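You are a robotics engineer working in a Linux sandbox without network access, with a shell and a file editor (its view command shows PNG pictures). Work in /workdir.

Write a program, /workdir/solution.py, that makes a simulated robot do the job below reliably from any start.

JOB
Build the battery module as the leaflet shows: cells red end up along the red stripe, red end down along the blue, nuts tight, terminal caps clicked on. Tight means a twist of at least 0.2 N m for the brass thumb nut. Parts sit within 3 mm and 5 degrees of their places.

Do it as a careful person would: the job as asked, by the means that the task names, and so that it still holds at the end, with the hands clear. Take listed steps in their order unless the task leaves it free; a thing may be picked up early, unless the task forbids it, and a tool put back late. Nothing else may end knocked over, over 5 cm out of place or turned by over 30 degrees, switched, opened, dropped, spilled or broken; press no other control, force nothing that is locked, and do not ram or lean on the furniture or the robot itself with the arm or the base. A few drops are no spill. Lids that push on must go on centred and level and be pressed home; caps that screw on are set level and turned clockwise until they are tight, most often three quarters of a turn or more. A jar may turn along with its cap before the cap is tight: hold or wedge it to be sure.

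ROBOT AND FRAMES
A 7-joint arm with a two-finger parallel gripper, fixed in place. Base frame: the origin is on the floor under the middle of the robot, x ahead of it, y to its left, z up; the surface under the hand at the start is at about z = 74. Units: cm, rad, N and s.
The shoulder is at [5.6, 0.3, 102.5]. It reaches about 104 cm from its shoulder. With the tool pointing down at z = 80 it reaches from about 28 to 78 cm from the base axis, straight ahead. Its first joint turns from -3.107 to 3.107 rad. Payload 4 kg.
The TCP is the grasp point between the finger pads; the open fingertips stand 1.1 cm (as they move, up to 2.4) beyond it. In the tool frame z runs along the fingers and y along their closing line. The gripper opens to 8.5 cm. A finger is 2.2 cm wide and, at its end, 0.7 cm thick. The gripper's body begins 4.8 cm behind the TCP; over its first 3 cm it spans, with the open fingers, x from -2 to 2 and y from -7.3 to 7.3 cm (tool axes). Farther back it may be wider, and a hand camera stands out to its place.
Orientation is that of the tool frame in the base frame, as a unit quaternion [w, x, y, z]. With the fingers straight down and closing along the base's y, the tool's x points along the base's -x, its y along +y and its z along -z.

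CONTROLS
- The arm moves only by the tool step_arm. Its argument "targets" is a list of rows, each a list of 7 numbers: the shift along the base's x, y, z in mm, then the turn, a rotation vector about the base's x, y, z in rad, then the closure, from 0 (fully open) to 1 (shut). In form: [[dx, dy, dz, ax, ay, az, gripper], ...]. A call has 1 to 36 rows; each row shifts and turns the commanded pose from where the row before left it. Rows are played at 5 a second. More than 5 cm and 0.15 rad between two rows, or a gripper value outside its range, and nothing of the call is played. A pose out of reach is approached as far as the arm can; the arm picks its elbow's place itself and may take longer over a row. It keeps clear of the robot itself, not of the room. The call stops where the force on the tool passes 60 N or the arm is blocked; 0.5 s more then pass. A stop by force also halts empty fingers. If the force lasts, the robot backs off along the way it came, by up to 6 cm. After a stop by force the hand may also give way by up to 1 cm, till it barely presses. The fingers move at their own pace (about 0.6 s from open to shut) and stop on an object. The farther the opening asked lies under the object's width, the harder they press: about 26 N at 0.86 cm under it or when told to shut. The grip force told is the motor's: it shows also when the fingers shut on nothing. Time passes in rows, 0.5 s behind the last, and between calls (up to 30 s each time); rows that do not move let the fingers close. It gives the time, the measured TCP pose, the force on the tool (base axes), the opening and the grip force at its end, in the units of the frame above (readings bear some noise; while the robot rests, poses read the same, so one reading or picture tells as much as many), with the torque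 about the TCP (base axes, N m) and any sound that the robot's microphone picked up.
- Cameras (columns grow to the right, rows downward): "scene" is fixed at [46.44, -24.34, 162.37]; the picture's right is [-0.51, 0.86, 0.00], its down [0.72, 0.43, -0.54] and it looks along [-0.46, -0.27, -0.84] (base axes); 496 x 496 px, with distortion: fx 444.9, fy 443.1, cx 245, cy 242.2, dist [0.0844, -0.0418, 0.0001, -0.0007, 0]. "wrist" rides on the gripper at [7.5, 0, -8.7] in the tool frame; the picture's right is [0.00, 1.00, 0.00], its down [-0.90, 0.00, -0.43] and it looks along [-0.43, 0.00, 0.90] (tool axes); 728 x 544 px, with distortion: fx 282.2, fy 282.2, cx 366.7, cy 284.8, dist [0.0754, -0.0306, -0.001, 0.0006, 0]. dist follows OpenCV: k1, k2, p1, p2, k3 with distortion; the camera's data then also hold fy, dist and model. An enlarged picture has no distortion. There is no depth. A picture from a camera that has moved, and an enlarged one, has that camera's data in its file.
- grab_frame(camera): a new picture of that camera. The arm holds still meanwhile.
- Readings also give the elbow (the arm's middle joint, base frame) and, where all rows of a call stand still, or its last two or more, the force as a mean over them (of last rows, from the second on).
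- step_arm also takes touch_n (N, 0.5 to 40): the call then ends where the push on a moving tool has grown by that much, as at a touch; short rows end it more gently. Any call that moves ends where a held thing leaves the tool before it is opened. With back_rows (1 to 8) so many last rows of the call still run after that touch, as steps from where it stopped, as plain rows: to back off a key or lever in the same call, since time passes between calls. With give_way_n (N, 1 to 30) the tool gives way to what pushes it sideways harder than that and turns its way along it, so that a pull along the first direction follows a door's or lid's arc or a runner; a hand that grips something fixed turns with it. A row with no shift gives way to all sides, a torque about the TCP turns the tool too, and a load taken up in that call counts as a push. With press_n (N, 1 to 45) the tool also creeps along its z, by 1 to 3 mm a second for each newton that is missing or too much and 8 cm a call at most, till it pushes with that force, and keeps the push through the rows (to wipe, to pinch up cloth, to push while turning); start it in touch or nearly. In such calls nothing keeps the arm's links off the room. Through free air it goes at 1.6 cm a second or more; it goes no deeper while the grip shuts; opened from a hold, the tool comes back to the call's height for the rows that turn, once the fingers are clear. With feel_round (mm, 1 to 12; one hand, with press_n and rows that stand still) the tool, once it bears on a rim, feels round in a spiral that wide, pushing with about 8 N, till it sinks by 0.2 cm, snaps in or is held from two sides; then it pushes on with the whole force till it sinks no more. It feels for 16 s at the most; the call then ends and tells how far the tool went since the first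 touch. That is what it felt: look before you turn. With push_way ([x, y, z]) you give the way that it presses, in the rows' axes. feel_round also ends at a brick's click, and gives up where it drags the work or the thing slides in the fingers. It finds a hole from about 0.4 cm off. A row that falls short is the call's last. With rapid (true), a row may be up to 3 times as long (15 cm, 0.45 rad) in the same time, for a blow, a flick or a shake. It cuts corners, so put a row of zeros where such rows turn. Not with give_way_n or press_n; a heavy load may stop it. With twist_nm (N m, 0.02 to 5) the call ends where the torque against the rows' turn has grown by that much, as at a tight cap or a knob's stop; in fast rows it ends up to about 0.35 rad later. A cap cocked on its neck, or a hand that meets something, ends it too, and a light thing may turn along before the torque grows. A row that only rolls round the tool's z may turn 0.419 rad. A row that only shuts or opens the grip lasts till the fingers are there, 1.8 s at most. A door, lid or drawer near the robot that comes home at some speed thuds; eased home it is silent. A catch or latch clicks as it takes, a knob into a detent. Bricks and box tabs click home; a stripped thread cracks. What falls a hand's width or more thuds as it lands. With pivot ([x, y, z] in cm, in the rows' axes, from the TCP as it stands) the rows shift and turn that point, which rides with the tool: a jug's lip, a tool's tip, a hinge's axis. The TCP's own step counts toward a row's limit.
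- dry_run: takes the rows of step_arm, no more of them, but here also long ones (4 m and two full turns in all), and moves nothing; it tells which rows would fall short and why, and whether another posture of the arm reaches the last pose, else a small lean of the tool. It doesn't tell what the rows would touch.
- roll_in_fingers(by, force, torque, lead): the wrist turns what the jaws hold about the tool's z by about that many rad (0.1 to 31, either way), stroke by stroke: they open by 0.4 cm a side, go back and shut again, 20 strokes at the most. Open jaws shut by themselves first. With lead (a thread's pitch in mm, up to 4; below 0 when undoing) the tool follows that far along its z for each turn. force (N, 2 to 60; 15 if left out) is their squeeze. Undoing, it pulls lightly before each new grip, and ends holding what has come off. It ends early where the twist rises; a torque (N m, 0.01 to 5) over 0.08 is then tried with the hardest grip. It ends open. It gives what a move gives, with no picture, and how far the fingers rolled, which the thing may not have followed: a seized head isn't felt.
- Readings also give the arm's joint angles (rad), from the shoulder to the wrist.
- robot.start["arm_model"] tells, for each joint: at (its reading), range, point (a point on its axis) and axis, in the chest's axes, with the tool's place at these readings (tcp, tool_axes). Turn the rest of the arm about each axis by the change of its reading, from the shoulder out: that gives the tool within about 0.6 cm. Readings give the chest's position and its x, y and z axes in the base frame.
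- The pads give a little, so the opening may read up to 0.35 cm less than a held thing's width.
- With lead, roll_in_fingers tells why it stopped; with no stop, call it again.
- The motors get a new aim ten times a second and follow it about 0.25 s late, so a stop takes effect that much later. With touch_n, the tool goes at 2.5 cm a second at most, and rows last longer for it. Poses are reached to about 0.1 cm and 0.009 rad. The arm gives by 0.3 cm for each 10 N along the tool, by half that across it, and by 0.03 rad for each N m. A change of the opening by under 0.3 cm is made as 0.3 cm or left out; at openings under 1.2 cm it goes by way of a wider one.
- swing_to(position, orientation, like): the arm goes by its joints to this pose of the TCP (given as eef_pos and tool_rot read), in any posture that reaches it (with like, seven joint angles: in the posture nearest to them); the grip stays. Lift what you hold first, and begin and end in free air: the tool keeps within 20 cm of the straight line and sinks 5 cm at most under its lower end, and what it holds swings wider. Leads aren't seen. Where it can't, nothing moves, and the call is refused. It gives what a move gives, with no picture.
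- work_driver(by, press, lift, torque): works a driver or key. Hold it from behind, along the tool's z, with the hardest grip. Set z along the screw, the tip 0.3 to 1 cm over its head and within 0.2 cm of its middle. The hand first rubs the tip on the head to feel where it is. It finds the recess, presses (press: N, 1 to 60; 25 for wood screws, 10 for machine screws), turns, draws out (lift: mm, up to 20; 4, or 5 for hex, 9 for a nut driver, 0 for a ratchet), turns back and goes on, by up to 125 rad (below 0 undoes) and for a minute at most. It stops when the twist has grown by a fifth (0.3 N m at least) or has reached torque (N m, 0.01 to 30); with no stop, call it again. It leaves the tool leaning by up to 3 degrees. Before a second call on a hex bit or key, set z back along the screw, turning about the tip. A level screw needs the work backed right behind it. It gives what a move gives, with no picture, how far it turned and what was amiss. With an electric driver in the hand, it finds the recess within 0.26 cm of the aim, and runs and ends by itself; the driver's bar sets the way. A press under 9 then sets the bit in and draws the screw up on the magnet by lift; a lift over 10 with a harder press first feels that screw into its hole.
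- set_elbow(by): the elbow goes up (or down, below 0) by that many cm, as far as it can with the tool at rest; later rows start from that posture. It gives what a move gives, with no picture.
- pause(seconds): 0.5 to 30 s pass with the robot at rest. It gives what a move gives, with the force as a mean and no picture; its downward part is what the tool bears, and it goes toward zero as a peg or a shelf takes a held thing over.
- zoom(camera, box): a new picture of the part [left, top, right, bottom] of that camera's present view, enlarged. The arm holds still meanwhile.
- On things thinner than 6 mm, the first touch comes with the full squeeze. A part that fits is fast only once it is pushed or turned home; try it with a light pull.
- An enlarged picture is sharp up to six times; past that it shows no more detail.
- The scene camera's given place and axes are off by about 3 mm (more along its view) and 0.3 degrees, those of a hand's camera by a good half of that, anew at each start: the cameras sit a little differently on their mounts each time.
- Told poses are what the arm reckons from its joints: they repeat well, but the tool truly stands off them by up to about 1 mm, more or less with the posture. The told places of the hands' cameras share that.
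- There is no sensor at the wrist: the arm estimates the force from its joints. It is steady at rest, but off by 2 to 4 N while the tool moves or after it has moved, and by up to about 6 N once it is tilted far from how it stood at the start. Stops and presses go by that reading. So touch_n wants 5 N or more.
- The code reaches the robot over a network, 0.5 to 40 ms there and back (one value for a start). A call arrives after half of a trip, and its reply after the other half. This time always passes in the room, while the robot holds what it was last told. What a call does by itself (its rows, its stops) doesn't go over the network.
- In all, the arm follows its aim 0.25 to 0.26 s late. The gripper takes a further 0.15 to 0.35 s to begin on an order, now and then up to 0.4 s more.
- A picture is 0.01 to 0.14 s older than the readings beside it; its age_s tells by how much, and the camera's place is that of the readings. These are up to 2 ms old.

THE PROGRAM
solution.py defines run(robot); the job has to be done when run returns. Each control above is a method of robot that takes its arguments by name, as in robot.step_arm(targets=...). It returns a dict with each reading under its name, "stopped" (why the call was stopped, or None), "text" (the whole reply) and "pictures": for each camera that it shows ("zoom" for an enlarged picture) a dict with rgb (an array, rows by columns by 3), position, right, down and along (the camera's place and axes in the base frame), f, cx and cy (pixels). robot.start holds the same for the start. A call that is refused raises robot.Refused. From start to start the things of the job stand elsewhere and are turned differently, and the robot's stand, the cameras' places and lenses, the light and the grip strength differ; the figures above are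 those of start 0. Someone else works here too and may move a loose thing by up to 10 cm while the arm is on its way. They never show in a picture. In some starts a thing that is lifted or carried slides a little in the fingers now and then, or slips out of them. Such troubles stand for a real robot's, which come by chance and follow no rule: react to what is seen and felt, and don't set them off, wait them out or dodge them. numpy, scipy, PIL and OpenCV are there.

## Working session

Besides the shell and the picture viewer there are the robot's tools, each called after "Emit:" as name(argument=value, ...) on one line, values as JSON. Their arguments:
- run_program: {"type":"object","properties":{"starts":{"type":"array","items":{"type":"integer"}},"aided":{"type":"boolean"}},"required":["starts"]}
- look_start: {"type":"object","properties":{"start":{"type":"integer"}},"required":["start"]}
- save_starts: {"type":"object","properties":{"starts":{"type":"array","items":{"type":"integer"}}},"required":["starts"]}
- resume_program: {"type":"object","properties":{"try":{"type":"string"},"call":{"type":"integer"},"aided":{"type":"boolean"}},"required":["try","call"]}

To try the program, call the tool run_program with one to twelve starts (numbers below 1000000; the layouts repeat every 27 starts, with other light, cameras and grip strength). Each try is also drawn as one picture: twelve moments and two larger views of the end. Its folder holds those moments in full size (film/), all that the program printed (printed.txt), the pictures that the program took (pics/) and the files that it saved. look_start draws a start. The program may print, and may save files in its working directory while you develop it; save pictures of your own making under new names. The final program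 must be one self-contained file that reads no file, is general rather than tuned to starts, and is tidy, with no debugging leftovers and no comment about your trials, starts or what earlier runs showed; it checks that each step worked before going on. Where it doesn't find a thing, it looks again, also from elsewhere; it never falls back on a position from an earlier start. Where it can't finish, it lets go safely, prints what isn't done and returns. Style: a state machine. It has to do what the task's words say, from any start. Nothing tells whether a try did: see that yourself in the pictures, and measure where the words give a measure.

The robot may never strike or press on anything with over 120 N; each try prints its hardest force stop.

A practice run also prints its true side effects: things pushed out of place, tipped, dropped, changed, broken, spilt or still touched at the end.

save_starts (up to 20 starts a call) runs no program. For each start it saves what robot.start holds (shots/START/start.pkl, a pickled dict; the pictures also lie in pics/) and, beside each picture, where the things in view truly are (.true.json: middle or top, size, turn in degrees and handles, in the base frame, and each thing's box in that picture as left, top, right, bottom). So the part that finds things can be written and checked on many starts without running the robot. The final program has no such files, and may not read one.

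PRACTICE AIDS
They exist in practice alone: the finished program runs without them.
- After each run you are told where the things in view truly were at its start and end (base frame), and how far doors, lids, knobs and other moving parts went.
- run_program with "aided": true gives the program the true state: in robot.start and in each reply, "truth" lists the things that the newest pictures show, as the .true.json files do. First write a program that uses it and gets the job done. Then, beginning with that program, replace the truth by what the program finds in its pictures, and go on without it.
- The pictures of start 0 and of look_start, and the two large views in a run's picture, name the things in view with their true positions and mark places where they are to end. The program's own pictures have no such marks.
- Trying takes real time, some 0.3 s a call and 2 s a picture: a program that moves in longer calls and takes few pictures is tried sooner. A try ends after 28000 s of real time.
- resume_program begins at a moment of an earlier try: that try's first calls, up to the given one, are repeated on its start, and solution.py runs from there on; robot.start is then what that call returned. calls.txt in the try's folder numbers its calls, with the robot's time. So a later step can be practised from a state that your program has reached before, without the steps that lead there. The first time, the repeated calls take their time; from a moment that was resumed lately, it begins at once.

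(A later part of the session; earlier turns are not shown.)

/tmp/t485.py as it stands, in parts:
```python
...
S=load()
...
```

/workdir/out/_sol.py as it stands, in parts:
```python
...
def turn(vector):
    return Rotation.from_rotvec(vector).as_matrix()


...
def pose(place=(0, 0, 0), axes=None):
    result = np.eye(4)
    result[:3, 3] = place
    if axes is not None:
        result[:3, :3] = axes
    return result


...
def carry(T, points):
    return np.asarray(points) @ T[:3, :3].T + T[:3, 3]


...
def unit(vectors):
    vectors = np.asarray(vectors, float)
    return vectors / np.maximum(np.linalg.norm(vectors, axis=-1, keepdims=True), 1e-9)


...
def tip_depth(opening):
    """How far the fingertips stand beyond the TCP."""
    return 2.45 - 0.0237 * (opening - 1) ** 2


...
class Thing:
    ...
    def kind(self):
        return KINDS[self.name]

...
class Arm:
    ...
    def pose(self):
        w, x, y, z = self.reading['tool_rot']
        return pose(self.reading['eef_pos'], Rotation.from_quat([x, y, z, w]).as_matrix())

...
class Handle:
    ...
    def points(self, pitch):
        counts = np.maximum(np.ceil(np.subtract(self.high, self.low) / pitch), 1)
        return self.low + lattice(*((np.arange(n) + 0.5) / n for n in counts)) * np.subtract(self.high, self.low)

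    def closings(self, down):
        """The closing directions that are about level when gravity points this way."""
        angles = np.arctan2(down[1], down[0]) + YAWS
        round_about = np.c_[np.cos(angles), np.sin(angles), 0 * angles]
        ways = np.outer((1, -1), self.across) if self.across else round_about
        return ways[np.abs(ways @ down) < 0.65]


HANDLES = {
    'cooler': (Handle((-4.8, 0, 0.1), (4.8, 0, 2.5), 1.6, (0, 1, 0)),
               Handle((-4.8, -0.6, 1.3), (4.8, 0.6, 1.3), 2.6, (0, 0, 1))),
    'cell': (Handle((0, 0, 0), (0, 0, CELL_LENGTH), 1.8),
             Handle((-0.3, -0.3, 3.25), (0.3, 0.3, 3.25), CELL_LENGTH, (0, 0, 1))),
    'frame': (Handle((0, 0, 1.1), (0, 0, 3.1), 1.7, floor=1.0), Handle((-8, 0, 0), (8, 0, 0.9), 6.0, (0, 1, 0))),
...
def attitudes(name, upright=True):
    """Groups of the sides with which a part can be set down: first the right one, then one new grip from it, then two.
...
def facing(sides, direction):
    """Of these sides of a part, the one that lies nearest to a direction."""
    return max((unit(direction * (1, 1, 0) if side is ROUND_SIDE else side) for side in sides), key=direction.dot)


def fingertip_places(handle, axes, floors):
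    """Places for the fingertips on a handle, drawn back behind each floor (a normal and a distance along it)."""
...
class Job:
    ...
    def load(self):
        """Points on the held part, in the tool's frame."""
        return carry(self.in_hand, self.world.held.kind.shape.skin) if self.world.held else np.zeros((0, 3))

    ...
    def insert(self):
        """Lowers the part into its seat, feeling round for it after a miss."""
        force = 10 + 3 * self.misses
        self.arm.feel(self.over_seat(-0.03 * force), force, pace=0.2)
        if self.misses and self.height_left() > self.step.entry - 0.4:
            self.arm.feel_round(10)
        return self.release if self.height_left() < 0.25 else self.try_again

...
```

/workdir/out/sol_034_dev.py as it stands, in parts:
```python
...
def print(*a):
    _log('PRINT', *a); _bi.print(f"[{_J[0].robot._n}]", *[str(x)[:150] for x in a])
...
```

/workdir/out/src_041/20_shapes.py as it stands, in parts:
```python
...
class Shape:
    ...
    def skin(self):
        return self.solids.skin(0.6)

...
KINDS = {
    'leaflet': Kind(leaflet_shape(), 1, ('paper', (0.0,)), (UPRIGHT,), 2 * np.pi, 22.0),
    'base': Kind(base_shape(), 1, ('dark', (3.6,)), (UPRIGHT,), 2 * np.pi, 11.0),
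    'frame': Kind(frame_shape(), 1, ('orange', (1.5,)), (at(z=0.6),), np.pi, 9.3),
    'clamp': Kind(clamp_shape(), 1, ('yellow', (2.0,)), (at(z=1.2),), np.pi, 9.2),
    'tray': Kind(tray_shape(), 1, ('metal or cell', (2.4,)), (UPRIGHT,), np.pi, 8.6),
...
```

View /workdir/out/m.png

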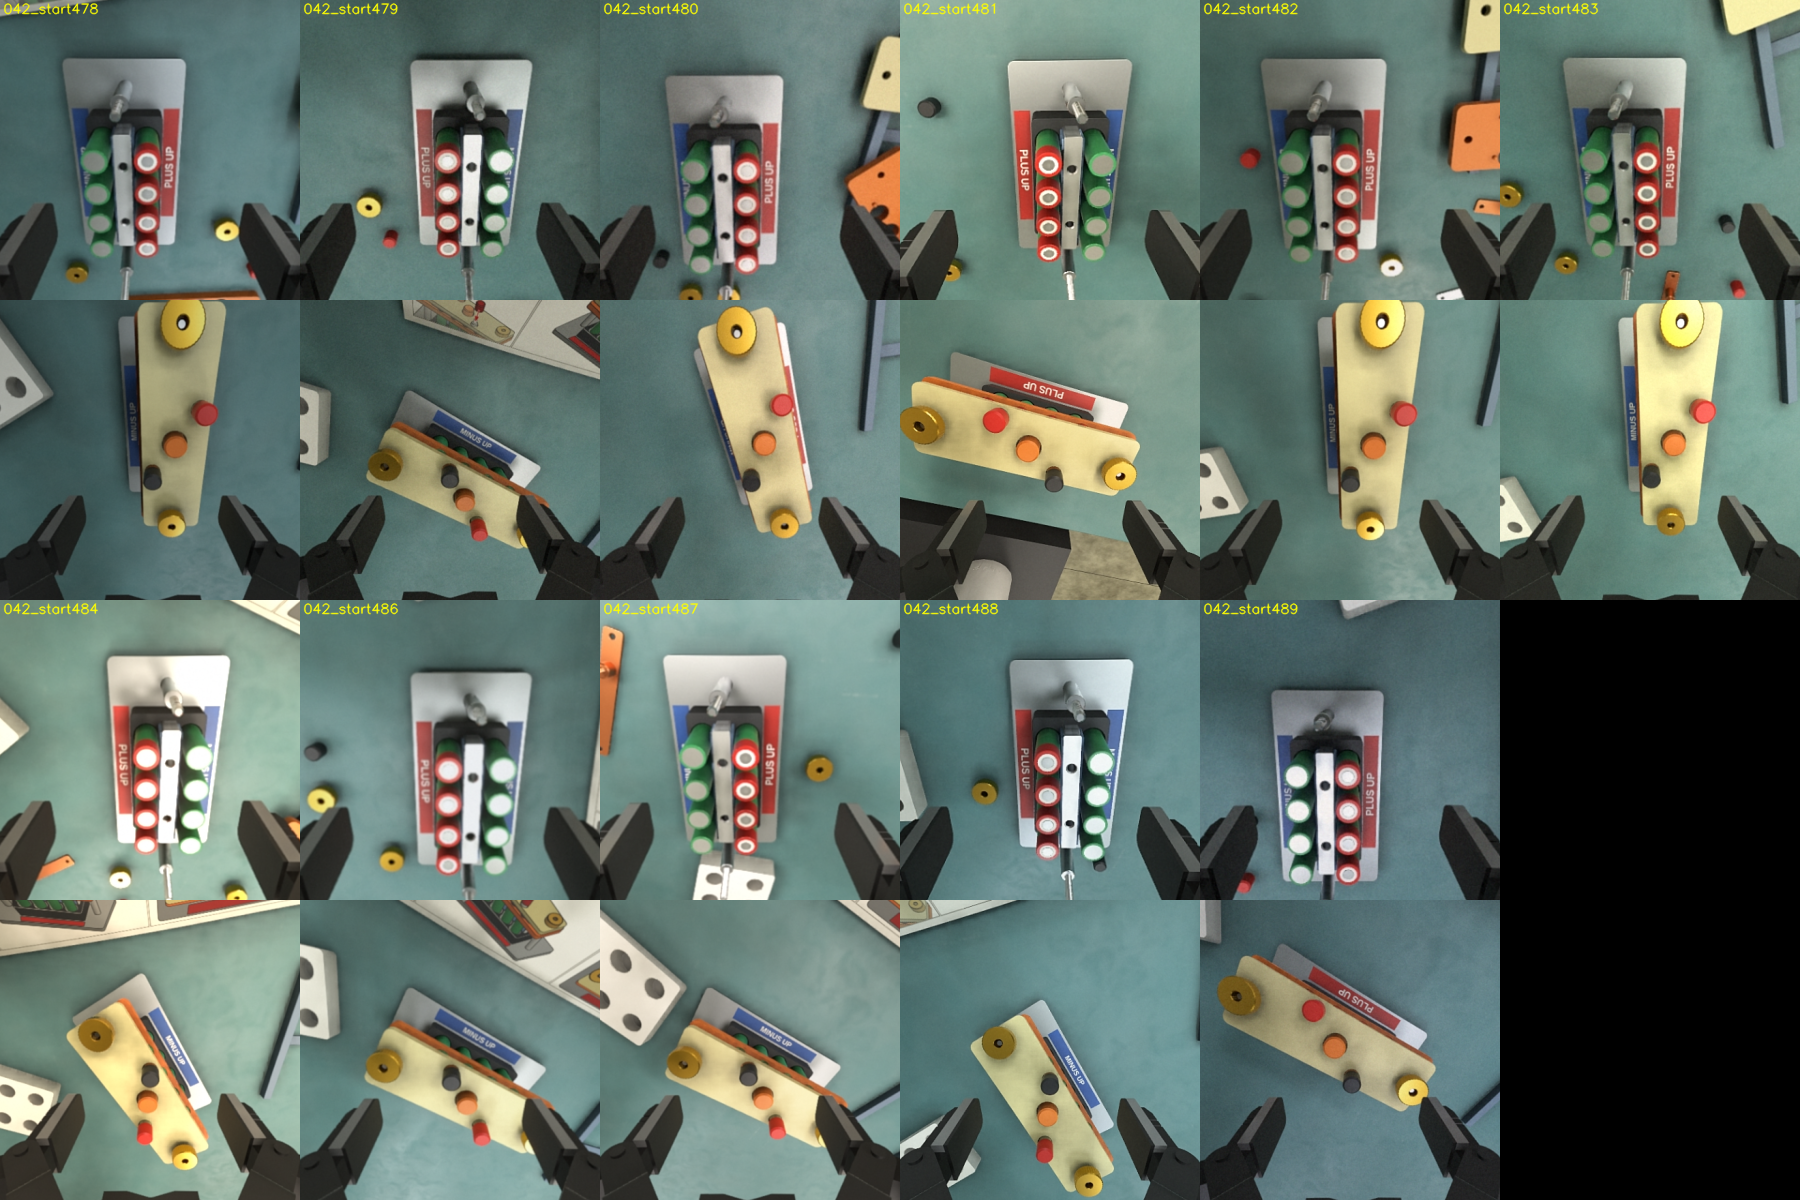

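```bash
cd /workdir && cat /tmp/t485.py; echo ------; cat /tmp/t2.py; echo -----; grep -n "def confirm" -A55 src/70_job.py src/40_world.py | head -120
```

```text
import sys; sys.path.insert(0,'/workdir/dev')
from lib import *; import json,pickle
from PIL import Image
np.set_printoptions(precision=2,suppress=True,linewidth=200)
S=load()
m=pickle.load(open('/workdir/out/m485.pkl','rb'))
def pic(f):
    p=json.load(open(f[:-4]+'.json')); p['rgb']=np.array(Image.open(f).convert('RGB')); return p
v0=S.View(pic('runs/042_start485/pics/000_wrist.png')); 
T0=S.pose(axes=S.pointing_down(0))
mount=S.pose((7.5,0,-8.7),np.column_stack([(0,1,0),S.unit((-0.9,0,-0.43)),S.unit((-0.43,0,0.9))]))
def tool_of(n):
    k=max(i for i in m if i<=n and 'wrist' in m[i]); return S.View(pic(m[k])).told@S.inverse(mount)
def view(n,w=8.52):
    return S.View(pic(m[n]),np.eye(4),S.hand_in_sight(w).moved(tool_of(n)),v0.colours['balance'])
def job():
    j=S.Job.__new__(S.Job); j.world=w=S.World(); j.arm=type('A',(),dict(pose=tool_of(549))); j.planner=S.Planner(w,j.arm); j.reset(); j.ready=True
    r=np.radians; B=S.at(51.7,-46.7,74,r(-139))
    w.things=[S.Thing('base',B),S.Thing('tray',S.at(66.6,-31.8,74,r(-123))),S.Thing('clamp',S.at(46.4,-73.2,75.2,r(-128))),S.Thing('red cap',S.at(23.5,-43.9,74)),S.Thing('black cap',S.at(18,-55.1,74)),S.Thing('nut',S.at(40,-30,74)),S.Thing('nut',S.at(37.6,-42.8,74))]
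    steps=S.leaflet_steps(B); k=[s.label for s in steps].index('nickel bus bar')
    w.mounted=[S.Thing(s.name,s.seats(S.Thing(s.name,np.eye(4)))[0]) for s in steps[:k]]; j.steps=steps[k:]
    w.ground.update(S.View(pic('runs/042_start485/pics/000_scene.png')),S.Solids())
    for n in sorted(m)[:3]+[522,527,529,531]: w.ground.update(view(n),w.solids())
    return j
def show(p,t0=0):
    if p is None: print('  NO PLAN'); return
    g=p.grip; print('  plan',p.thing.name,p.thing.middle,'mounts' if p.mounts else f'to {p.goal[:3,3]} side {g.side}',f'cost {p.cost:.2f} w {g.width} open {g.opening:.1f} z',g.tool[:3,2],'way',g.way,'c',g.centre)
if __name__=='__main__':
    for n in (509,554,559,580,585,610,615,653,658,670,675,678): T=tool_of(n); print(n,T[:3,3],'z',T[:3,2],'x',T[:3,0])
    print('faces',S.KINDS['bar'].shape.faces)
    for a,b in ((333,334),(343,344),(368,369),(499,500),(524,525),(537,538),(548,549),(567,568),(574,575),(593,594),(604,605),(623,624),(634,635),(647,648),(664,665)):
        j=job(); w=j.world; w.lose('bar',[]); w.update(view(a))
        bars=w.all('bar'); print(a,[(t.middle,t.pose[:3,2],round(t.merit,2)) for t in bars])
        if not bars: continue
        w.pinpoint(view(b),bars[0]); bars=w.all('bar'); print(b,[(t.middle,t.pose[:3,2],round(t.merit,2),round(t.showing,2)) for t in bars])
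        if bars:
            pickle.dump(bars[0].pose,open(f'/tmp/bar{b}.pkl','wb')); show(j.best_plan())
------
import sys; sys.path.insert(0,'/tmp')
from t485 import *
j=job(); w=j.world
if sys.argv[1]=='plan':
  for b in (334,344,369,500,525,549,568,575,594,624,635):
    t=S.Thing('bar',pickle.load(open(f'/tmp/bar{b}.pkl','rb')),askew=True,merit=2.1); w.drop(w.all('bar')); w.things.append(t); t0=time.time(); p=j.best_plan(); print(b,t.pose[:3,2],'%.0fs'%(time.time()-t0),end=''); show(p)
    if p: print('      release z',(p.goal@S.inverse(p.grip.in_hand))[:3,2],'x',(p.goal@S.inverse(p.grip.in_hand))[:3,0],'pick x',p.grip.tool[:3,0])
else:
  ims=[]
  for b,n in ((334,339),(344,346),(369,371),(500,505),(525,527),(538,540),(549,551),(568,570),(575,577),(594,596),(624,626),(635,637)):
    t=S.Thing('bar',pickle.load(open(f'/tmp/bar{b}.pkl','rb')),askew=True,merit=2.1,sharpness=40.); w.drop(w.all('bar')); w.things.append(t); v=view(n)
    sc=w.judge(v,t,t.pose); fit=w.measure(v,t,.35,w.surroundings(t),either_way=False); 
    im=overlay(S,v,[('',t.kind.shape,t.pose)]); c=v.project(t.middle[None])[0].astype(int); c=np.clip(c,(130,70),(598,474)); im=cv2.resize(np.vstack([x[c[1]-50:c[1]+50,c[0]-110:c[0]+110] for x in (v.rgb.astype(np.uint8),im)]),None,fx=2,fy=2); cv2.putText(im,str(n),(3,16),0,.6,(255,255,0),2); ims.append(im)
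    print(n,'score',np.round(sc,2),'fit sup %.2f share %.2f w %.0f'%(fit.support,fit.share,fit.weight),'fitted',np.round(w.judge(v,t,fit.pose),2),'sharp %.1f'%(v.sharpness(t.middle)*fit.share),w.confirm(v,t))
  Image.fromarray(np.vstack([np.hstack(ims[i:i+4]) for i in range(0,12,4)])).save('out/m.png')
-----
src/40_world.py:253:    def confirm(self, view, thing):
src/40_world.py-254-        """Measures a thing anew. True: it is there; False: it is gone; None: the picture leaves a doubt."""
src/40_world.py-255-        score, share = self.judge(view, thing, thing.pose)
src/40_world.py-256-        thing.showing = 0.0
src/40_world.py-257-        if share < 0.35:
src/40_world.py-258-            return None
src/40_world.py-259-        fit = self.measure(view, thing, 0.35, self.surroundings(thing), either_way=not thing.askew)
src/40_world.py-260-        fitted, _ = self.judge(view, thing, fit.pose)
src/40_world.py-261-        sharpness = view.sharpness(thing.middle) * fit.share
src/40_world.py-262-        if convincing(fitted, fit):
src/40_world.py-263-            if thing.name == 'bar':
src/40_world.py-264-                self.note_warmth(view, thing, fit.pose)
src/40_world.py-265-            thing.showing = fitted + fit.support + 0.4 * share
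src/40_world.py-266-            thing.merit = max(thing.merit, thing.showing)
src/40_world.py-267-            moved = distance(fit.pose[:3, 3], thing.pose[:3, 3]) > 0.4 and fitted > score + 0.05
src/40_world.py-268-            if moved or sharpness > 0.7 * thing.sharpness:
src/40_world.py-269-                thing.pose, thing.sharpness = fit.pose, sharpness
src/40_world.py-270-            return True if fit.support > {'cell': 0.3, 'base': 0.6}.get(thing.name, 0.72) else None
src/40_world.py-271-        colour, telling = max(score, fitted), sharpness > min(10.0, 0.7 * thing.sharpness)
src/40_world.py-272-        gone = colour < 0.3 or (telling and fit.support < 0.7 and (colour < 0.5 or fit.support < 0.25))
src/40_world.py-273-        return False if share > 0.5 and gone else None
src/40_world.py-274-
src/40_world.py-275-    def plausible(self, thing):
src/40_world.py-276-        if thing.name == 'leaflet':
src/40_world.py-277-            return reach_of(thing.pose[:3, 3]) > 65 and thing.pose[:3, 1] @ outward(thing.pose[:3, 3]) > 0.8
src/40_world.py-278-        if reach_of(thing.middle) > WORK_RANGE:
src/40_world.py-279-            return False
src/40_world.py-280-        if thing.name in self.astray:
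src/40_world.py-281-            off_table = thing.askew and self.ground.margin(thing.skin).min() < 1
src/40_world.py-282-            if off_table or sum(distance(thing.middle, place) < 1.5 for place in self.mirages) > 1:
src/40_world.py-283-                return False
src/40_world.py-284-        twins = [other for other in self.pieces() if other.name == thing.name]
src/40_world.py-285-        return not thing.askew or all(distance(thing.middle, twin.middle) > 1.3 for twin in twins)
src/40_world.py-286-
src/40_world.py-287-    def accept(self, view, thing, fit, known=None):
src/40_world.py-288-        """Rates a newly fitted thing. Tells whether it matches well enough."""
src/40_world.py-289-        thing.pose = fit.pose
src/40_world.py-290-        if fit.support < 0.3 or not self.plausible(thing):
src/40_world.py-291-            return False
src/40_world.py-292-        score, share = self.judge(view, thing, fit.pose, known)
src/40_world.py-293-        thing.merit = score + fit.support + 0.4 * share - thing.askew * (0.1 + oddness(thing.kind, fit.pose))
src/40_world.py-294-        thing.sharpness, thing.showing = view.sharpness(thing.middle) * fit.share, fit.support
src/40_world.py-295-        if thing.name == 'bar':
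src/40_world.py-296-            self.note_warmth(view, thing, fit.pose)
src/40_world.py-297-        return convincing(score, fit) and share > (0.25 if thing.name in ('leaflet', 'rack') else 0.45)
src/40_world.py-298-
src/40_world.py-299-    # ---- the whole picture
src/40_world.py-300-
src/40_world.py-301-    @staticmethod
src/40_world.py-302-    def table_region(view):
src/40_world.py-303-        """Mask of the table top within the arm's working range."""
src/40_world.py-304-        table = ((view.colours['table'] > 0.6) & view.clear).astype(np.uint8)
src/40_world.py-305-        table = cv2.morphologyEx(table, cv2.MORPH_OPEN, np.ones((9, 9), np.uint8))
src/40_world.py-306-        region = np.zeros_like(table)
src/40_world.py-307-        if table.any():
src/40_world.py-308-            cv2.fillConvexPoly(region, cv2.convexHull(cv2.findNonZero(table)), 1)
```

```bash
cd /workdir && grep -n "'bar'" src/*.py | head -30; grep -n "def bar_shape" -A14 src/20_shapes.py; cat > /tmp/t3.py <<'E'
import sys; sys.path.insert(0,'/tmp')
from t485 import *
import itertools
print(S.KINDS['bar'].shape.faces)
for b in (334,525,549,594):
    t=S.Thing('bar',pickle.load(open(f'/tmp/bar{b}.pkl','rb')),askew=True,merit=2.1)
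    shape,down=t.kind.shape,-t.pose[2,:3]; print(b,'down',down,'low',t.skin[:,2].min())
    sides=S.attitudes('bar')[1]; handle=S.HANDLES['bar'][0]; contact=handle.points(0.1)
    for y,tilt in itertools.product(handle.closings(down),S.TILTS):
        if y[0]<0.99: continue
        z=S.turn(y*tilt)@S.unit(down-(down@y)*y); axes,side=np.column_stack([np.cross(y,z),y,z]),S.facing(sides,z)
        underside=(shape.skin@side).max()
        floors=[(side,underside+handle.fall),(-S.UP,-handle.floor),(down,(shape.skin@down).max())]
        res=[]
        for tip in S.fingertip_places(handle,axes,floors):
            tool=S.pose(tip-z*S.tip_depth(handle.width),axes); beside,_,ahead=((contact-tip)@axes).T
            inside=np.minimum(1.1-np.abs(beside),np.minimum(-ahead,2.5+ahead))
            res.append(((inside>0).sum(),round(inside.max(),2),round((S.carry(tool,S.WRIST_CORNERS)@side).max()-underside+.4,1)))
        print('  tilt %.0f z'%np.degrees(tilt),z,'side',side,'s.z %.2f'%(side@z),[(int(a),float(b),float(c)) for a,b,c in res])
E
python /tmp/t3.py
```

```text
src/20_shapes.py:121:        shiny = np.concatenate([[colour in ('metal', 'bar')] * len(points) for colour, points, _ in self.patches])
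src/20_shapes.py:222:    shape.paint('bar', away_from(lattice(spread(5.4, 12), (-0.45, 0.45), (0, 0.3)), [(2.6, 0)], 0.8),
src/20_shapes.py:346:    'bar': Kind(bar_shape(), 2, ('bar', (0.3,)), (UPRIGHT,), 2 * np.pi, 5.9),
src/20_shapes.py:355:    'cooler': ('metal or blue', 'metal', 'blue', 'bar'),
src/20_shapes.py:357:    'frame': ('orange', 'bar'),
src/20_shapes.py:358:    'bar': ('bar', 'metal', 'orange'),
src/30_vision.py:58:    maps['bar'] = np.maximum(maps['metal'], ramp(warm, 0.0, 0.08) * ramp(cold + 0.2 * warm, 0.05, 0.0))
src/40_world.py:10:SEARCH_ORDER = (['leaflet'], ['base'], ['frame', 'clamp'], ['tray'], ['cell'], ['cooler', 'bar'], ['nut'],
src/40_world.py:199:        starts = [thing.pose] + ([thing.pose @ at(yaw=np.pi)] if thing.name == 'bar' and either_way else [])
src/40_world.py:263:            if thing.name == 'bar':
src/40_world.py:295:        if thing.name == 'bar':
src/60_plan.py:20:    'bar': Hold((2.6, 0, 1.1), 0.5, 1.2, True),
src/60_plan.py:56:    'bar': (Handle((2.6, 0, 0.4), (2.6, 0, 1.5), 1.2, floor=0.35),
src/70_job.py:20:        yaws = YAWS if not span else [self.yaw] if self.name == 'bar' else [0, np.pi]
src/70_job.py:27:        if self.name in ('frame', 'bar'):
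src/70_job.py:44:            Step('copper bus bar', 'bar', (0, 1.8, 8.0), 0.2, yaw=np.pi, copper=True),
src/70_job.py:45:            Step('nickel bus bar', 'bar', (0, -1.8, 8.0), 0.2),
215:def bar_shape():
216-    shape = Shape()
217-    shape.slab(11.6, 1.55, 0, 0.3, 0.4)
218-    shape.rod(2.6, 0, 0.3, 1.6, 0.6, 0.52)
219-    shape.rod(2.6, 0, 1.6, 2.6, 0.3, 0.2)
220-    for side in (1, -1):
221-        shape.hole(5.2 * side, 0, 0.3, 0.235, 2.0)
222-    shape.paint('bar', away_from(lattice(spread(5.4, 12), (-0.45, 0.45), (0, 0.3)), [(2.6, 0)], 0.8),
223-                lattice(spread(5.2, 10), (-0.62, 0.62), 0.15))
224-    shape.paint('not table', circle(2.6, 0, 0.9, 0.5, 8), circle(2.6, 0, 1.3, 0.5, 8), circle(2.6, 0, 2.1, 0.2, 8))
225-    shape.surround(border(12.5, 2.45, 0.15, 1.0)[0])
226-    return shape
227-
228-
229-def clamp_shape():
[[-0.02 -0.96  0.29]
 [ 0.    0.99  0.14]
 [ 0.   -0.99  0.14]
 [ 0.6  -0.    0.8 ]
 [-0.02  0.96  0.29]
 [-0.26  0.    0.97]
 [-0.   -0.   -1.  ]
 [-0.   -0.   -1.  ]
 [-0.    1.   -0.  ]
 [-0.    1.   -0.  ]
 [ 0.   -1.    0.  ]
 [ 0.   -1.    0.  ]]
334 down [0.   0.98 0.19] low 73.99151517290854
  tilt 0 z [0.   0.98 0.19] side [ 0.    0.64 -0.77] s.z 0.48 [(11, 0.27, -0.9), (11, 0.51, -0.8), (11, 0.45, -0.8), (11, 0.51, -0.8), (11, 0.4, -0.9), (11, 0.5, -0.8)]
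  tilt 18 z [0.   0.87 0.48] side [ 0.    0.64 -0.77] s.z 0.19 [(11, 0.41, 2.8), (11, 0.41, 2.8), (11, 0.41, 2.8), (11, 0.41, 2.8), (11, 0.4, 2.7), (9, 0.38, 2.5)]
  tilt -18 z [ 0.    0.99 -0.12] side [ 0.    0.64 -0.77] s.z 0.73 [(3, 0.03, -4.7), (3, 0.03, -4.7), (3, 0.03, -4.7), (3, 0.03, -4.7), (3, 0.03, -4.7), (3, 0.03, -4.7)]
  tilt 35 z [0.   0.7  0.72] side [ 0.    0.64 -0.77] s.z -0.11 [(7, 0.39, 7.5), (8, 0.38, 7.3), (7, 0.39, 7.5), (9, 0.37, 7.3), (10, 0.37, 7.2), (8, 0.3, 6.9)]
  tilt -35 z [ 0.    0.91 -0.41] side [ 0.    0.64 -0.77] s.z 0.90 [(0, -0.24, -8.1), (0, -0.24, -8.1), (0, -0.24, -8.1), (0, -0.24, -8.1), (0, -0.24, -8.1), (0, -0.24, -8.1)]
  tilt 45 z [0.   0.56 0.83] side [ 0.97  0.   -0.26] s.z -0.21 [(5, 0.39, 9.6), (6, 0.42, 9.5), (6, 0.42, 9.5), (9, 0.35, 9.4), (9, 0.35, 9.4), (7, 0.28, 9.3)]
  tilt -45 z [ 0.    0.83 -0.56] side [ 0.    0.64 -0.77] s.z 0.96 [(0, -0.29, -9.8), (0, -0.29, -9.8), (0, -0.29, -9.8), (0, -0.29, -9.8), (0, -0.29, -9.8), (0, -0.29, -9.8)]
  tilt 55 z [0.   0.41 0.91] side [ 0.97  0.   -0.26] s.z -0.24 [(4, 0.3, 10.4), (7, 0.38, 10.3), (6, 0.41, 10.4), (10, 0.35, 10.2), (9, 0.35, 10.3), (8, 0.27, 10.2)]
  tilt -55 z [ 0.    0.72 -0.7 ] side [ 0.    0.64 -0.77] s.z 0.99 [(0, -0.23, -11.1), (0, -0.23, -11.1), (0, -0.23, -11.1), (0, -0.23, -11.1), (0, -0.23, -11.1), (0, -0.23, -11.1)]
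525 down [-0.03  0.93  0.35] low 73.95403711898196
  tilt 0 z [-0.03  0.93  0.35] side [ 0.    0.64 -0.77] s.z 0.33 [(11, 0.41, 1.2), (11, 0.6, 1.4), (11, 0.52, 1.3), (11, 0.6, 1.4), (11, 0.41, 1.1), (11, 0.56, 1.2)]
  tilt 18 z [-0.02  0.78  0.63] side [ 0.    0.64 -0.77] s.z 0.02 [(11, 0.54, 4.9), (11, 0.54, 4.9), (11, 0.54, 4.9), (11, 0.55, 4.9), (11, 0.42, 4.5), (10, 0.42, 4.4)]
  tilt -18 z [-0.03  1.    0.05] side [ 0.    0.64 -0.77] s.z 0.60 [(10, 0.07, -2.7), (10, 0.07, -2.7), (10, 0.07, -2.7), (10, 0.07, -2.7), (10, 0.07, -2.7), (10, 0.07, -2.7)]
  tilt 35 z [-0.02  0.56  0.83] side [-0.97  0.   -0.26] s.z -0.20 [(7, 0.5, 4.0), (7, 0.5, 4.0), (7, 0.51, 4.0), (9, 0.46, 3.9), (10, 0.43, 3.9), (9, 0.33, 3.8)]
  tilt -35 z [-0.03  0.97 -0.25] side [ 0.    0.64 -0.77] s.z 0.81 [(0, -0.3, -6.3), (0, -0.3, -6.3), (0, -0.3, -6.3), (0, -0.3, -6.3), (0, -0.3, -6.3), (0, -0.3, -6.3)]
  tilt 45 z [-0.01  0.41  0.91] side [-0.97  0.   -0.26] s.z -0.23 [(5, 0.38, 5.0), (6, 0.53, 5.0), (6, 0.53, 5.0), (10, 0.43, 4.9), (10, 0.43, 4.9), (10, 0.3, 4.8)]
  tilt -45 z [-0.02  0.91 -0.41] side [ 0.    0.64 -0.77] s.z 0.90 [(0, -0.4, -8.2), (0, -0.4, -8.2), (0, -0.4, -8.2), (0, -0.4, -8.2), (0, -0.4, -8.2), (0, -0.4, -8.2)]
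  tilt 55 z [-0.01  0.25  0.97] side [-0.97  0.   -0.26] s.z -0.24 [(4, 0.29, 5.8), (8, 0.5, 5.6), (6, 0.54, 5.7), (11, 0.4, 5.6), (9, 0.44, 5.6), (11, 0.29, 5.5)]
  tilt -55 z [-0.02  0.83 -0.56] side [ 0.    0.64 -0.77] s.z 0.96 [(0, -0.4, -9.8), (0, -0.4, -9.8), (0, -0.4, -9.8), (0, -0.4, -9.8), (0, -0.4, -9.8), (0, -0.4, -9.8)]
549 down [-0.02  0.94  0.35] low 73.94560136642342
  tilt 0 z [-0.02  0.94  0.35] side [ 0.    0.64 -0.77] s.z 0.33 [(11, 0.41, 1.2), (11, 0.6, 1.4), (11, 0.52, 1.3), (11, 0.6, 1.4), (11, 0.41, 1.1), (11, 0.55, 1.2)]
  tilt 18 z [-0.02  0.78  0.62] side [ 0.    0.64 -0.77] s.z 0.02 [(11, 0.53, 4.8), (11, 0.54, 4.8), (11, 0.53, 4.8), (11, 0.54, 4.8), (11, 0.42, 4.5), (10, 0.42, 4.4)]
  tilt -18 z [-0.03  1.    0.05] side [ 0.    0.64 -0.77] s.z 0.60 [(10, 0.06, -2.7), (10, 0.06, -2.7), (10, 0.06, -2.7), (10, 0.06, -2.7), (10, 0.06, -2.7), (10, 0.06, -2.7)]
  tilt 35 z [-0.01  0.56  0.83] side [-0.97  0.   -0.26] s.z -0.20 [(7, 0.5, 4.0), (7, 0.5, 4.0), (7, 0.51, 4.0), (9, 0.46, 3.9), (10, 0.43, 3.9), (9, 0.33, 3.8)]
  tilt -35 z [-0.03  0.97 -0.25] side [ 0.    0.64 -0.77] s.z 0.81 [(0, -0.3, -6.3), (0, -0.3, -6.3), (0, -0.3, -6.3), (0, -0.3, -6.3), (0, -0.3, -6.3), (0, -0.3, -6.3)]
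  tilt 45 z [-0.01  0.41  0.91] side [-0.97  0.   -0.26] s.z -0.23 [(5, 0.38, 5.0), (6, 0.52, 5.0), (6, 0.52, 5.0), (10, 0.43, 4.9), (10, 0.43, 4.9), (10, 0.3, 4.7)]
  tilt -45 z [-0.02  0.91 -0.41] side [ 0.    0.64 -0.77] s.z 0.90 [(0, -0.4, -8.2), (0, -0.4, -8.2), (0, -0.4, -8.2), (0, -0.4, -8.2), (0, -0.4, -8.2), (0, -0.4, -8.2)]
  tilt 55 z [-0.01  0.25  0.97] side [-0.97  0.   -0.26] s.z -0.24 [(4, 0.29, 5.8), (8, 0.5, 5.6), (6, 0.53, 5.7), (11, 0.4, 5.5), (9, 0.43, 5.6), (11, 0.29, 5.5)]
  tilt -55 z [-0.02  0.82 -0.56] side [ 0.    0.64 -0.77] s.z 0.96 [(0, -0.4, -9.9), (0, -0.4, -9.9), (0, -0.4, -9.9), (0, -0.4, -9.9), (0, -0.4, -9.9), (0, -0.4, -9.9)]
594 down [-0.02  0.93  0.36] low 73.92317886961834
  tilt 0 z [-0.02  0.93  0.36] side [ 0.    0.64 -0.77] s.z 0.32 [(11, 0.42, 1.3), (11, 0.62, 1.5), (11, 0.52, 1.4), (11, 0.62, 1.5), (11, 0.41, 1.3), (11, 0.57, 1.3)]
  tilt 18 z [-0.02  0.77  0.63] side [ 0.    0.64 -0.77] s.z 0.01 [(11, 0.55, 5.0), (11, 0.56, 5.0), (11, 0.55, 5.0), (11, 0.56, 5.0), (11, 0.42, 4.6), (10, 0.42, 4.5)]
  tilt -18 z [-0.03  1.    0.06] side [ 0.    0.64 -0.77] s.z 0.59 [(10, 0.09, -2.6), (10, 0.09, -2.6), (10, 0.09, -2.6), (10, 0.09, -2.6), (10, 0.09, -2.6), (10, 0.09, -2.6)]
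  tilt 35 z [-0.01  0.55  0.83] side [-0.97  0.   -0.26] s.z -0.20 [(7, 0.51, 4.1), (7, 0.51, 4.1), (7, 0.53, 4.1), (9, 0.48, 4.0), (10, 0.44, 4.0), (9, 0.34, 3.9)]
  tilt -35 z [-0.03  0.97 -0.24] side [ 0.    0.64 -0.77] s.z 0.80 [(0, -0.29, -6.2), (0, -0.29, -6.2), (0, -0.29, -6.2), (0, -0.29, -6.2), (0, -0.29, -6.2), (0, -0.29, -6.2)]
  tilt 45 z [-0.01  0.4   0.92] side [-0.97  0.   -0.26] s.z -0.23 [(5, 0.39, 5.1), (6, 0.54, 5.0), (6, 0.54, 5.0), (10, 0.44, 4.9), (10, 0.44, 4.9), (10, 0.31, 4.8)]
  tilt -45 z [-0.02  0.92 -0.4 ] side [ 0.    0.64 -0.77] s.z 0.89 [(0, -0.4, -8.1), (0, -0.4, -8.1), (0, -0.4, -8.1), (0, -0.4, -8.1), (0, -0.4, -8.1), (0, -0.4, -8.1)]
  tilt 55 z [-0.01  0.24  0.97] side [-0.97  0.   -0.26] s.z -0.25 [(4, 0.3, 5.8), (8, 0.51, 5.7), (7, 0.55, 5.7), (11, 0.41, 5.6), (9, 0.45, 5.6), (11, 0.3, 5.5)]
  tilt -55 z [-0.02  0.83 -0.55] side [ 0.    0.64 -0.77] s.z 0.96 [(0, -0.4, -9.7), (0, -0.4, -9.7), (0, -0.4, -9.7), (0, -0.4, -9.7), (0, -0.4, -9.7), (0, -0.4, -9.7)]
```

```bash
cd /workdir && sed -n 1,420p src/70_job.py
```

```text
# ---------------------------------------------------------------- the leaflet's steps

@dataclass(frozen=True)
class Step:
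    label: str
    name: str
    place: tuple            # of the middle of the part's underside, in the base's frame
    entry: float            # how far above its seat the part first meets the module
    yaw: float = 0.0
    red_up: bool = True
    copper: bool = False
    tightens: bool = False  # the nut is on its post already
    onward: float = 0.0     # the way along the base's x in which the row of cells grows

    def seats(self, thing):
        """The poses, in the base's frame, in which the part is rightly seated."""
        span = thing.kind.span
        yaws = YAWS if not span else [self.yaw] if self.name == 'bar' else [0, np.pi]
        return [at(*self.place, yaw) @ (UPRIGHT if self.red_up else RED_END_DOWN) for yaw in yaws]

    def preference(self, tool):
        """Extra cost of a tool pose in the base's frame."""
        if self.name == 'nut':
            return np.inf if tool[2, 2] > -0.9995 else 0.5 * (1 - tool[0, 0] * np.sign(self.place[0]))
        if self.name in ('frame', 'bar'):
            return 0.6 * abs(tool[0, 0])
        return 3.0 * abs(tool[0, 1]) + 0.8 * (1 - self.onward * tool[0, 0]) if self.name == 'cell' else 0.0


def leaflet_steps(base):
    """The steps in the leaflet's order.

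    Both nuts are run down before either is tightened: a lone tight nut would tip the clamp plate.
    """
    outward = np.sign(base[:2, 0] @ (base[:2, 3] - SHOULDER[:2])) or 1
    row = list(enumerate((x * outward for x in (-3.9, -1.3, 1.3, 3.9)), 1))
    return [Step('cooling plate', 'cooler', (0, 0, 3.6), 0.9),
            *(Step(f'cell {n} on the blue side', 'cell', (x, 1.8, 1.5), 2.1, red_up=False, onward=outward)
              for n, x in row),
            *(Step(f'cell {n} on the red side', 'cell', (x, -1.8, 1.5), 2.1, onward=outward) for n, x in row),
            Step('upper frame', 'frame', (0, 0, 7.0), 3.0),
            Step('copper bus bar', 'bar', (0, 1.8, 8.0), 0.2, yaw=np.pi, copper=True),
            Step('nickel bus bar', 'bar', (0, -1.8, 8.0), 0.2),
            Step('clamp plate', 'clamp', (0, 0, 8.3), 2.3),
            Step('first nut', 'nut', (POST_X, 0, 9.1), 0.9),
            Step('second nut', 'nut', (-POST_X, 0, 9.1), 0.9),
            Step('tightening of the second nut', 'nut', (-POST_X, 0, 9.05), 0.9, tightens=True),
            Step('tightening of the first nut', 'nut', (POST_X, 0, 9.05), 0.9, tightens=True),
            Step('red cap', 'red cap', (2.6, -1.8, 9.55), 1.0),
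            Step('black cap', 'black cap', (-2.6, 1.8, 9.55), 1.0)]


# ---------------------------------------------------------------- the state machine

COPPER_WARMTH = 0.35
NUT_TWISTS = (0.32, 0.32, 0.32, 0.28, 0.28, 0.25, 0.25, 0.25)       # N m; a weak grip slips at the higher ones
RUN_DOWN = 27.0             # turn that takes a nut from the start of its thread to just above the plate
PATIENCE = 300              # states that one step may take; a setback counts as ten


class Job:
    """Each state is a method that returns the next state."""

    def __init__(self, robot):
        self.robot = robot
        self.arm = Arm(robot)
        self.eye = Eye(robot, self.arm)
        self.world = World()
        self.planner = Planner(self.world, self.arm)
        scene = View(robot.start['pictures']['scene'])
        self.world.ground.update(scene, Solids())
        self.bearing = bearing_of(scene.on_plane(scene.centre[None], TABLE)[0])
        self.reset()

    def reset(self):
        self.steps = leaflet_steps(np.eye(4))
        self.ready = False          # the base stands well and the camera is calibrated
        self.plan = None
        self.in_hand = None         # pose of the held part in the tool's frame
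        self.site = None            # pose of the module as seen from where the hand is
        self.fumbles = 0            # tries in a row at taking a part
        self.misses = 0             # tries at seating the held part
        self.lookouts = iter(())    # poses from which a stray part is yet to be sought
        self.patience = PATIENCE

    def run(self):
        state = self.survey
        while state:
            self.patience -= 1
            try:
                state = state() if self.patience > 0 else self.give_up()
            except Exception as setback:
                print(f'Setback in {state.__name__}: {setback}')
                self.patience -= 10
                self.planner.shunned.append(self.arm.pose)
                state = self.recover

    @property
    def step(self):
        return self.steps[0]

    @property
    def base(self):
        if not self.world.one('base'):
            raise Setback('the base is not where it was')
        return self.world.one('base')

    # ---- moving and looking

    def carry_along(self):
        if self.world.held:
            self.world.held.pose = self.arm.pose @ self.in_hand

    def load(self):
        """Points on the held part, in the tool's frame."""
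        return carry(self.in_hand, self.world.held.kind.shape.skin) if self.world.held else np.zeros((0, 3))

    def travel(self, goal):
        opening = max(self.arm.opening, FULL_OPENING * (1 - self.arm.closure))
        self.arm.follow(self.planner.way(self.arm.aim, goal, opening, self.load()))
        self.carry_along()

    def rise(self, height=SAFE_HEIGHT):
        """Goes straight up until the fingers and their load are at this height above the table."""
        arm = self.arm
        lowest = carry(arm.aim, np.vstack([*finger_solids(arm.opening).hulls(), self.load()]))[:, 2].min()
        if lowest < TABLE + height:
            arm.follow([within_reach(T) for T in line(arm.aim, shifted(arm.aim, UP * (TABLE + height - lowest)))])
        self.carry_along()

    def withdraw(self, height=SAFE_HEIGHT):
        """Takes the empty hand up, opens it and looks down."""
        self.rise(height)
        if self.arm.wound:
            self.arm.unwind()
        self.arm.grip(FULL_OPENING)
        return self.look()

    def look(self):
        view = self.eye.wide()
        self.world.update(view)
        return view

    def look_from(self, tool):
        self.arm.ask_opening(FULL_OPENING)
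        self.travel(tool)
        return self.look()

    def above(self, tool):
        """The pose over a tool pose in which the open hand is clear of everything."""
        above = within_reach(shifted(tool, UP * max(5.0, TABLE + 10.8 - tool[2, 3])))
        while hand_room(above, FULL_OPENING, self.world.solids()) < 0.7 and above[2, 3] < TABLE + 25:
            above = within_reach(shifted(above, UP))
        return above

    def look_from_above(self, tool):
        """Takes a picture from above a tool pose, unless the hand is there already. Tells whether it did."""
        above = self.above(tool)
        if distance(above[:3, 3], self.arm.pose[:3, 3]) < 2.5 and lean_between(above, self.arm.pose) < 0.4:
            return False
        self.look_from(above)
        return True

    def overviews(self):
        """Poses from which the table is seen, the likeliest first."""
        for reach, tilt, height, turns in ((44, 0.45, 34, (-0.33, 0.33)), (32, 0.2, 30, (0.3, -0.3)),
                                           (58, 0.4, 28, (-0.4, 0, 0.4)), (44, 0.4, 34, (0.8, -0.8, -1.3, 1.3))):
            for bearing in np.clip(self.bearing + np.array(turns), -3.0, 3.0):
                tool = pose(polar(reach, bearing, TABLE + height), pointing_down(bearing, tilt))
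                if self.planner.overhang(tool) < 5:
                    yield tool

    def search(self, found):
        """Looks from one place after another until found() holds."""
        for tool in self.overviews():
            if found():
                break
            self.look_from(tool)
        return found()

    def locate_module(self, view):
        """Measures the module from where the hand is, since the arm's reckoning is a little off in each posture.

        Tells whether the picture, as far as it shows the module, agrees with the result.
        """
        base = self.base
        for slack in (0.08, 0.25):
            sigma = np.array([slack, slack, 0.04, 0.001, 0.001, slack / 16])
            fit = fit_edges(view, self.world.shape_of(base), base.pose, sigma, self.world.surroundings(base))
            if fit.support > 0.45:
                self.site = fit.pose
                return True
        self.site = base.pose
        return fit.share < 0.1

    # ---- getting ready

    def survey(self):
        """Looks over the table from two places, since the fingers hide some of it, and from more if need be."""
        self.arm.grip(FULL_OPENING)
        self.arm.swing(wrap(self.bearing - 0.33))
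        for count, tool in enumerate(itertools.islice(self.overviews(), 4)):
            if count < 2 or any(map(self.world.missing, KINDS)):
                self.look_from(tool)
        if not self.search(lambda: self.world.one('base')):
            raise Setback('the base was not found')
        self.bearing = bearing_of(self.base.middle)
        return self.choose

    def move_base(self):
        """Slides the base to where the hand can stand upright over all of it. Parts in its way are moved first."""
        base, arm = self.base, self.arm
        site = self.planner.new_site(base)
        if site is None:
            self.look_from(self.planner.vantage(base.skin[::20], but=[base]))
            raise Setback('there is no free place for the base')
        grip, goal, self.planner.track, blockers = site
        if blockers:
            self.plan = next(filter(None, map(self.plan_for, blockers)), None)
            if self.plan is None:
                raise Setback('the way of the base cannot be cleared')
            return self.approach
        if self.look_from_above(grip.tool):
            return self.choose
        self.reach_down(grip.tool, grip.opening, 1.5)
        self.squeeze(grip)
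        try:
            arm.play([T @ inverse(grip.in_hand) for T in line(base.pose, goal, 0.8)])
            reached = arm.pose @ grip.in_hand
            base.pose, base.sharpness = at(*reached[:2, 3], TABLE, yaw_of(reached)), 0.0
        finally:
            arm.grip(grip.opening)
        self.withdraw()
        return self.choose

    def calibrate(self):
        """Finds how the camera truly sits, from three views of the base."""
        base, views = self.base, []
        for turned in (-1.3, 0.0, 1.3):
            yaw = bearing_of(base.middle) + turned
            self.travel(within_reach(pose(base.pose[:3, 3] + UP * 15.5, pointing_down(yaw))))
            if self.world.confirm(self.eye.wide(), base) is False:
                raise Setback('the base is not where it was')
            views.append(self.eye.close_up(np.vstack(base.solids.hulls())))
        for _ in range(2):
            fits = [fit_edges(view, base.kind.shape, base.pose, np.array([0.25, 0.25, 0.15, 0.004, 0.004, 0.02]),
                              self.world.surroundings(base)) for view in views]
            if min(fit.support for fit in fits) < 0.5:
                raise Setback('the base was not seen well')
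            correction, T = calibrate(views, fits)
            base.pose = at(*T[:2, 3], TABLE, yaw_of(T))
        self.eye.correction = correction
        for thing in self.world.things:
            thing.sharpness = 0.0
        self.steps, self.ready, self.planner.track = leaflet_steps(base.pose), True, Solids()
        return self.choose

    # ---- parts that have gone astray

    def lose(self, name, *hints):
        """Begins a search for a part that may lie anywhere and in any attitude, likeliest near the hints."""
        self.world.lose(name, hints)
        self.lookouts = self.hiding_places(hints)

    def doubt(self, thing):
        """Has a part examined, and sought elsewhere if it is not there."""
        thing.sure = False
        self.lose(thing.name, thing.pose)

    def hiding_places(self, hints):
        """Poses that look at the hints, over the whole table, and then in between the larger things."""
        for hint in hints[:1] * 2:
            yield self.planner.vantage(circle(*hint[:2, 3], TABLE + 1, 6.0, 12))
        yield from itertools.islice(self.overviews(), 2)
        shelters = [thing for name in ('base', 'tray', 'rack') for thing in self.world.all(name)]
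        for thing in sorted(shelters, key=lambda thing: distance(thing.middle, (hints or [self.arm.pose])[0][:3, 3])):
            for _ in range(4):
                yield self.planner.vantage(thing.skin[::20], but=self.world.things)

    def examine(self):
        """Looks closely at a part whose attitude is in doubt; at a cap from one end, since only the ends differ."""
        doubted = self.world.unsure()[0]
        axis = doubted.pose[:3, 2] * ('cap' in doubted.name)
        self.look_from(self.planner.vantage(doubted.skin[::len(doubted.skin) // 40], [doubted], axis))
        for thing in self.world.unsure():
            if distance(thing.middle, doubted.middle) < 3:
                self.world.pinpoint(self.eye.close_up(np.vstack(thing.solids.hulls(1.0))), thing)
        return self.choose

    # ---- choosing a part and a grip

    def suitable(self):
        """The loose parts that could serve the present step."""
        things = self.world.all(self.step.name)
        if self.step.copper:
            coppery = [bar for bar in things if any(warmth > COPPER_WARMTH for warmth in bar.warmths)]
            return sorted(coppery, key=lambda bar: np.median(bar.warmths))[-1:]
        return things

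    def turning(self, thing):
        """By how many quarter turns a part is off the attitude that the step needs; -1 for one that is askew."""
        return -1 if thing.askew else 1 - round(thing.pose[2, 2]) * (1 if self.step.red_up else -1)

    def plan_for(self, thing):
        """What to do next with this part: mount it, turn it, bring it nearer or take it out of the way."""
        planner, step, base = self.planner, self.step, self.base

        def mounting():
            plan = planner.mount(thing, step, base)
            return plan.cost if plan else np.inf

        if not self.ready or thing not in self.suitable():
            standing = not thing.askew and abs(thing.pose[2, 2]) > 0.9
            return (standing and planner.relocate(thing, upright_grips(thing))) or planner.righting(thing, True)
        if self.turning(thing) == 0:
            plan = planner.mount(thing, step, base) or planner.relocate(thing, upright_grips(thing), mounting)
            if plan or thing.kind.span:
                return plan
        return planner.righting(thing, step.red_up, mounting)

    def best_plan(self):
        """The easiest plan for a part that is askew, else for one of those that need least turning."""
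        things = sorted(self.suitable(), key=lambda thing: -self.world.solids(but=[thing]).gap(thing.middle + UP, 8.0))
        for turning in (-1, 0, 1, 2):
            plans = (self.plan_for(thing) for thing in things if self.turning(thing) == turning)
            plans = list(itertools.islice(filter(None, plans), 1 if turning else 3))
            if plans:
                return min(plans, key=lambda plan: plan.cost)
        return None

    def choose(self):
        world = self.world
        if not self.steps:
            return self.finish
        if not self.search(lambda: world.one('base')):
            raise Setback('the base was not found')
        if self.mounted_part():
            return self.tighten if self.step.tightens else self.verify
        if world.unsure():
            return self.examine
        lookout = next(self.lookouts, None) if any(map(world.missing, world.astray)) else None
        if lookout is not None:
            self.look_from(lookout)
            return self.choose
        if not self.ready:
            return self.calibrate if self.planner.site_ok(self.base.pose) else self.move_base
        if not self.search(self.suitable):
            self.lose(self.step.name)
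            raise Setback(f'the part for the {self.step.label} was not found')
        return self.choose if world.unsure() else self.choose_grip

    def choose_grip(self):
        self.plan = self.best_plan()
        if self.plan and not (self.plan.thing.askew and self.fumbles >= 3):
            return self.approach
        self.fumbles = 0
        return self.rake if self.step.name == 'clamp' and not self.world.one('clamp').askew else self.make_room

    def make_room(self):
        """Plans to take away the nearest part that may be in the way. Else the wanted one counts as askew."""
        wanted = self.suitable()
        gaps = {other: min(other.solids.gap(thing.skin).min() for thing in wanted)
                for other in self.world.things if other.name in HANDLES and other not in wanted}
        blockers = [other for other in sorted(gaps, key=gaps.get) if gaps[other] < 3.5 or other.askew]
        self.plan = next(filter(None, map(self.plan_for, blockers)), None)
        if self.plan or any(thing.askew for thing in wanted):
            return self.approach if self.plan else self.drag
        min(wanted, key=self.turning).askew = True
        return self.choose_grip

    def drag(self):
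        """Drags a part that cannot be gripped where it lies toward free room."""
        thing, arm = max(self.suitable(), key=lambda thing: thing.askew), self.arm
        dragging = self.planner.dragging(thing)
        if dragging is None:
            thing.sure = False
            raise Setback(f'no grip was found for the {self.step.label}')
        tool, way = dragging
        back = -tool[:3, 2]
        self.travel(self.above(shifted(tool, 4.5 * (back - UP))))
        self.world.drop([thing])
        self.lose(thing.name, shifted(thing.pose, way), thing.pose)
        try:
            self.reach_down(shifted(tool, UP * 0.4), 0.0, way=back)
            arm.feel(shifted(tool, -UP * 0.5), 6, pace=0.2)
            pressed = shifted(arm.aim, -UP * 0.15)
            arm.play(line(pressed, shifted(pressed, way), 0.5))
        finally:
            arm.play(line(arm.aim, shifted(arm.aim, back * 4.5)))
        self.withdraw()
        return self.choose

    def rake(self):
        """Draws the clamp plate along its rest until it is within reach."""
        plate, arm = self.world.one('clamp'), self.arm
        raking = self.planner.raking(plate)
        if raking is None:
            return self.make_room
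        hook, end = raking
        if self.look_from_above(hook):
            return self.choose
        self.reach_down(hook, RAKE_OPENING)
        arm.feel(end, 15)
        way = (arm.pose[:3, 3] - hook[:3, 3]) * (1, 1, 0)
        plate.pose, plate.sharpness = shifted(plate.pose, way - RAKE_GAP * unit(way)), 0.0
        arm.go(shifted(arm.aim, -RAKE_GAP * unit(way)))
        self.withdraw(8.5)
        return self.choose

    # ---- taking a part

    def reach_down(self, tool, opening, clear=4.5, way=UP):
        """Lowers the open fingers to a pose, the last stretch by touch."""
        arm = self.arm
        arm.ask_opening(opening)
        entry = shifted(tool, way * min(clear, arm.aim[2, 3] - tool[2, 3]))
        above = within_reach(shifted(entry, UP * (arm.aim[2, 3] - entry[2, 3])))
        arm.follow([above] * 2 + line(above, entry))
```

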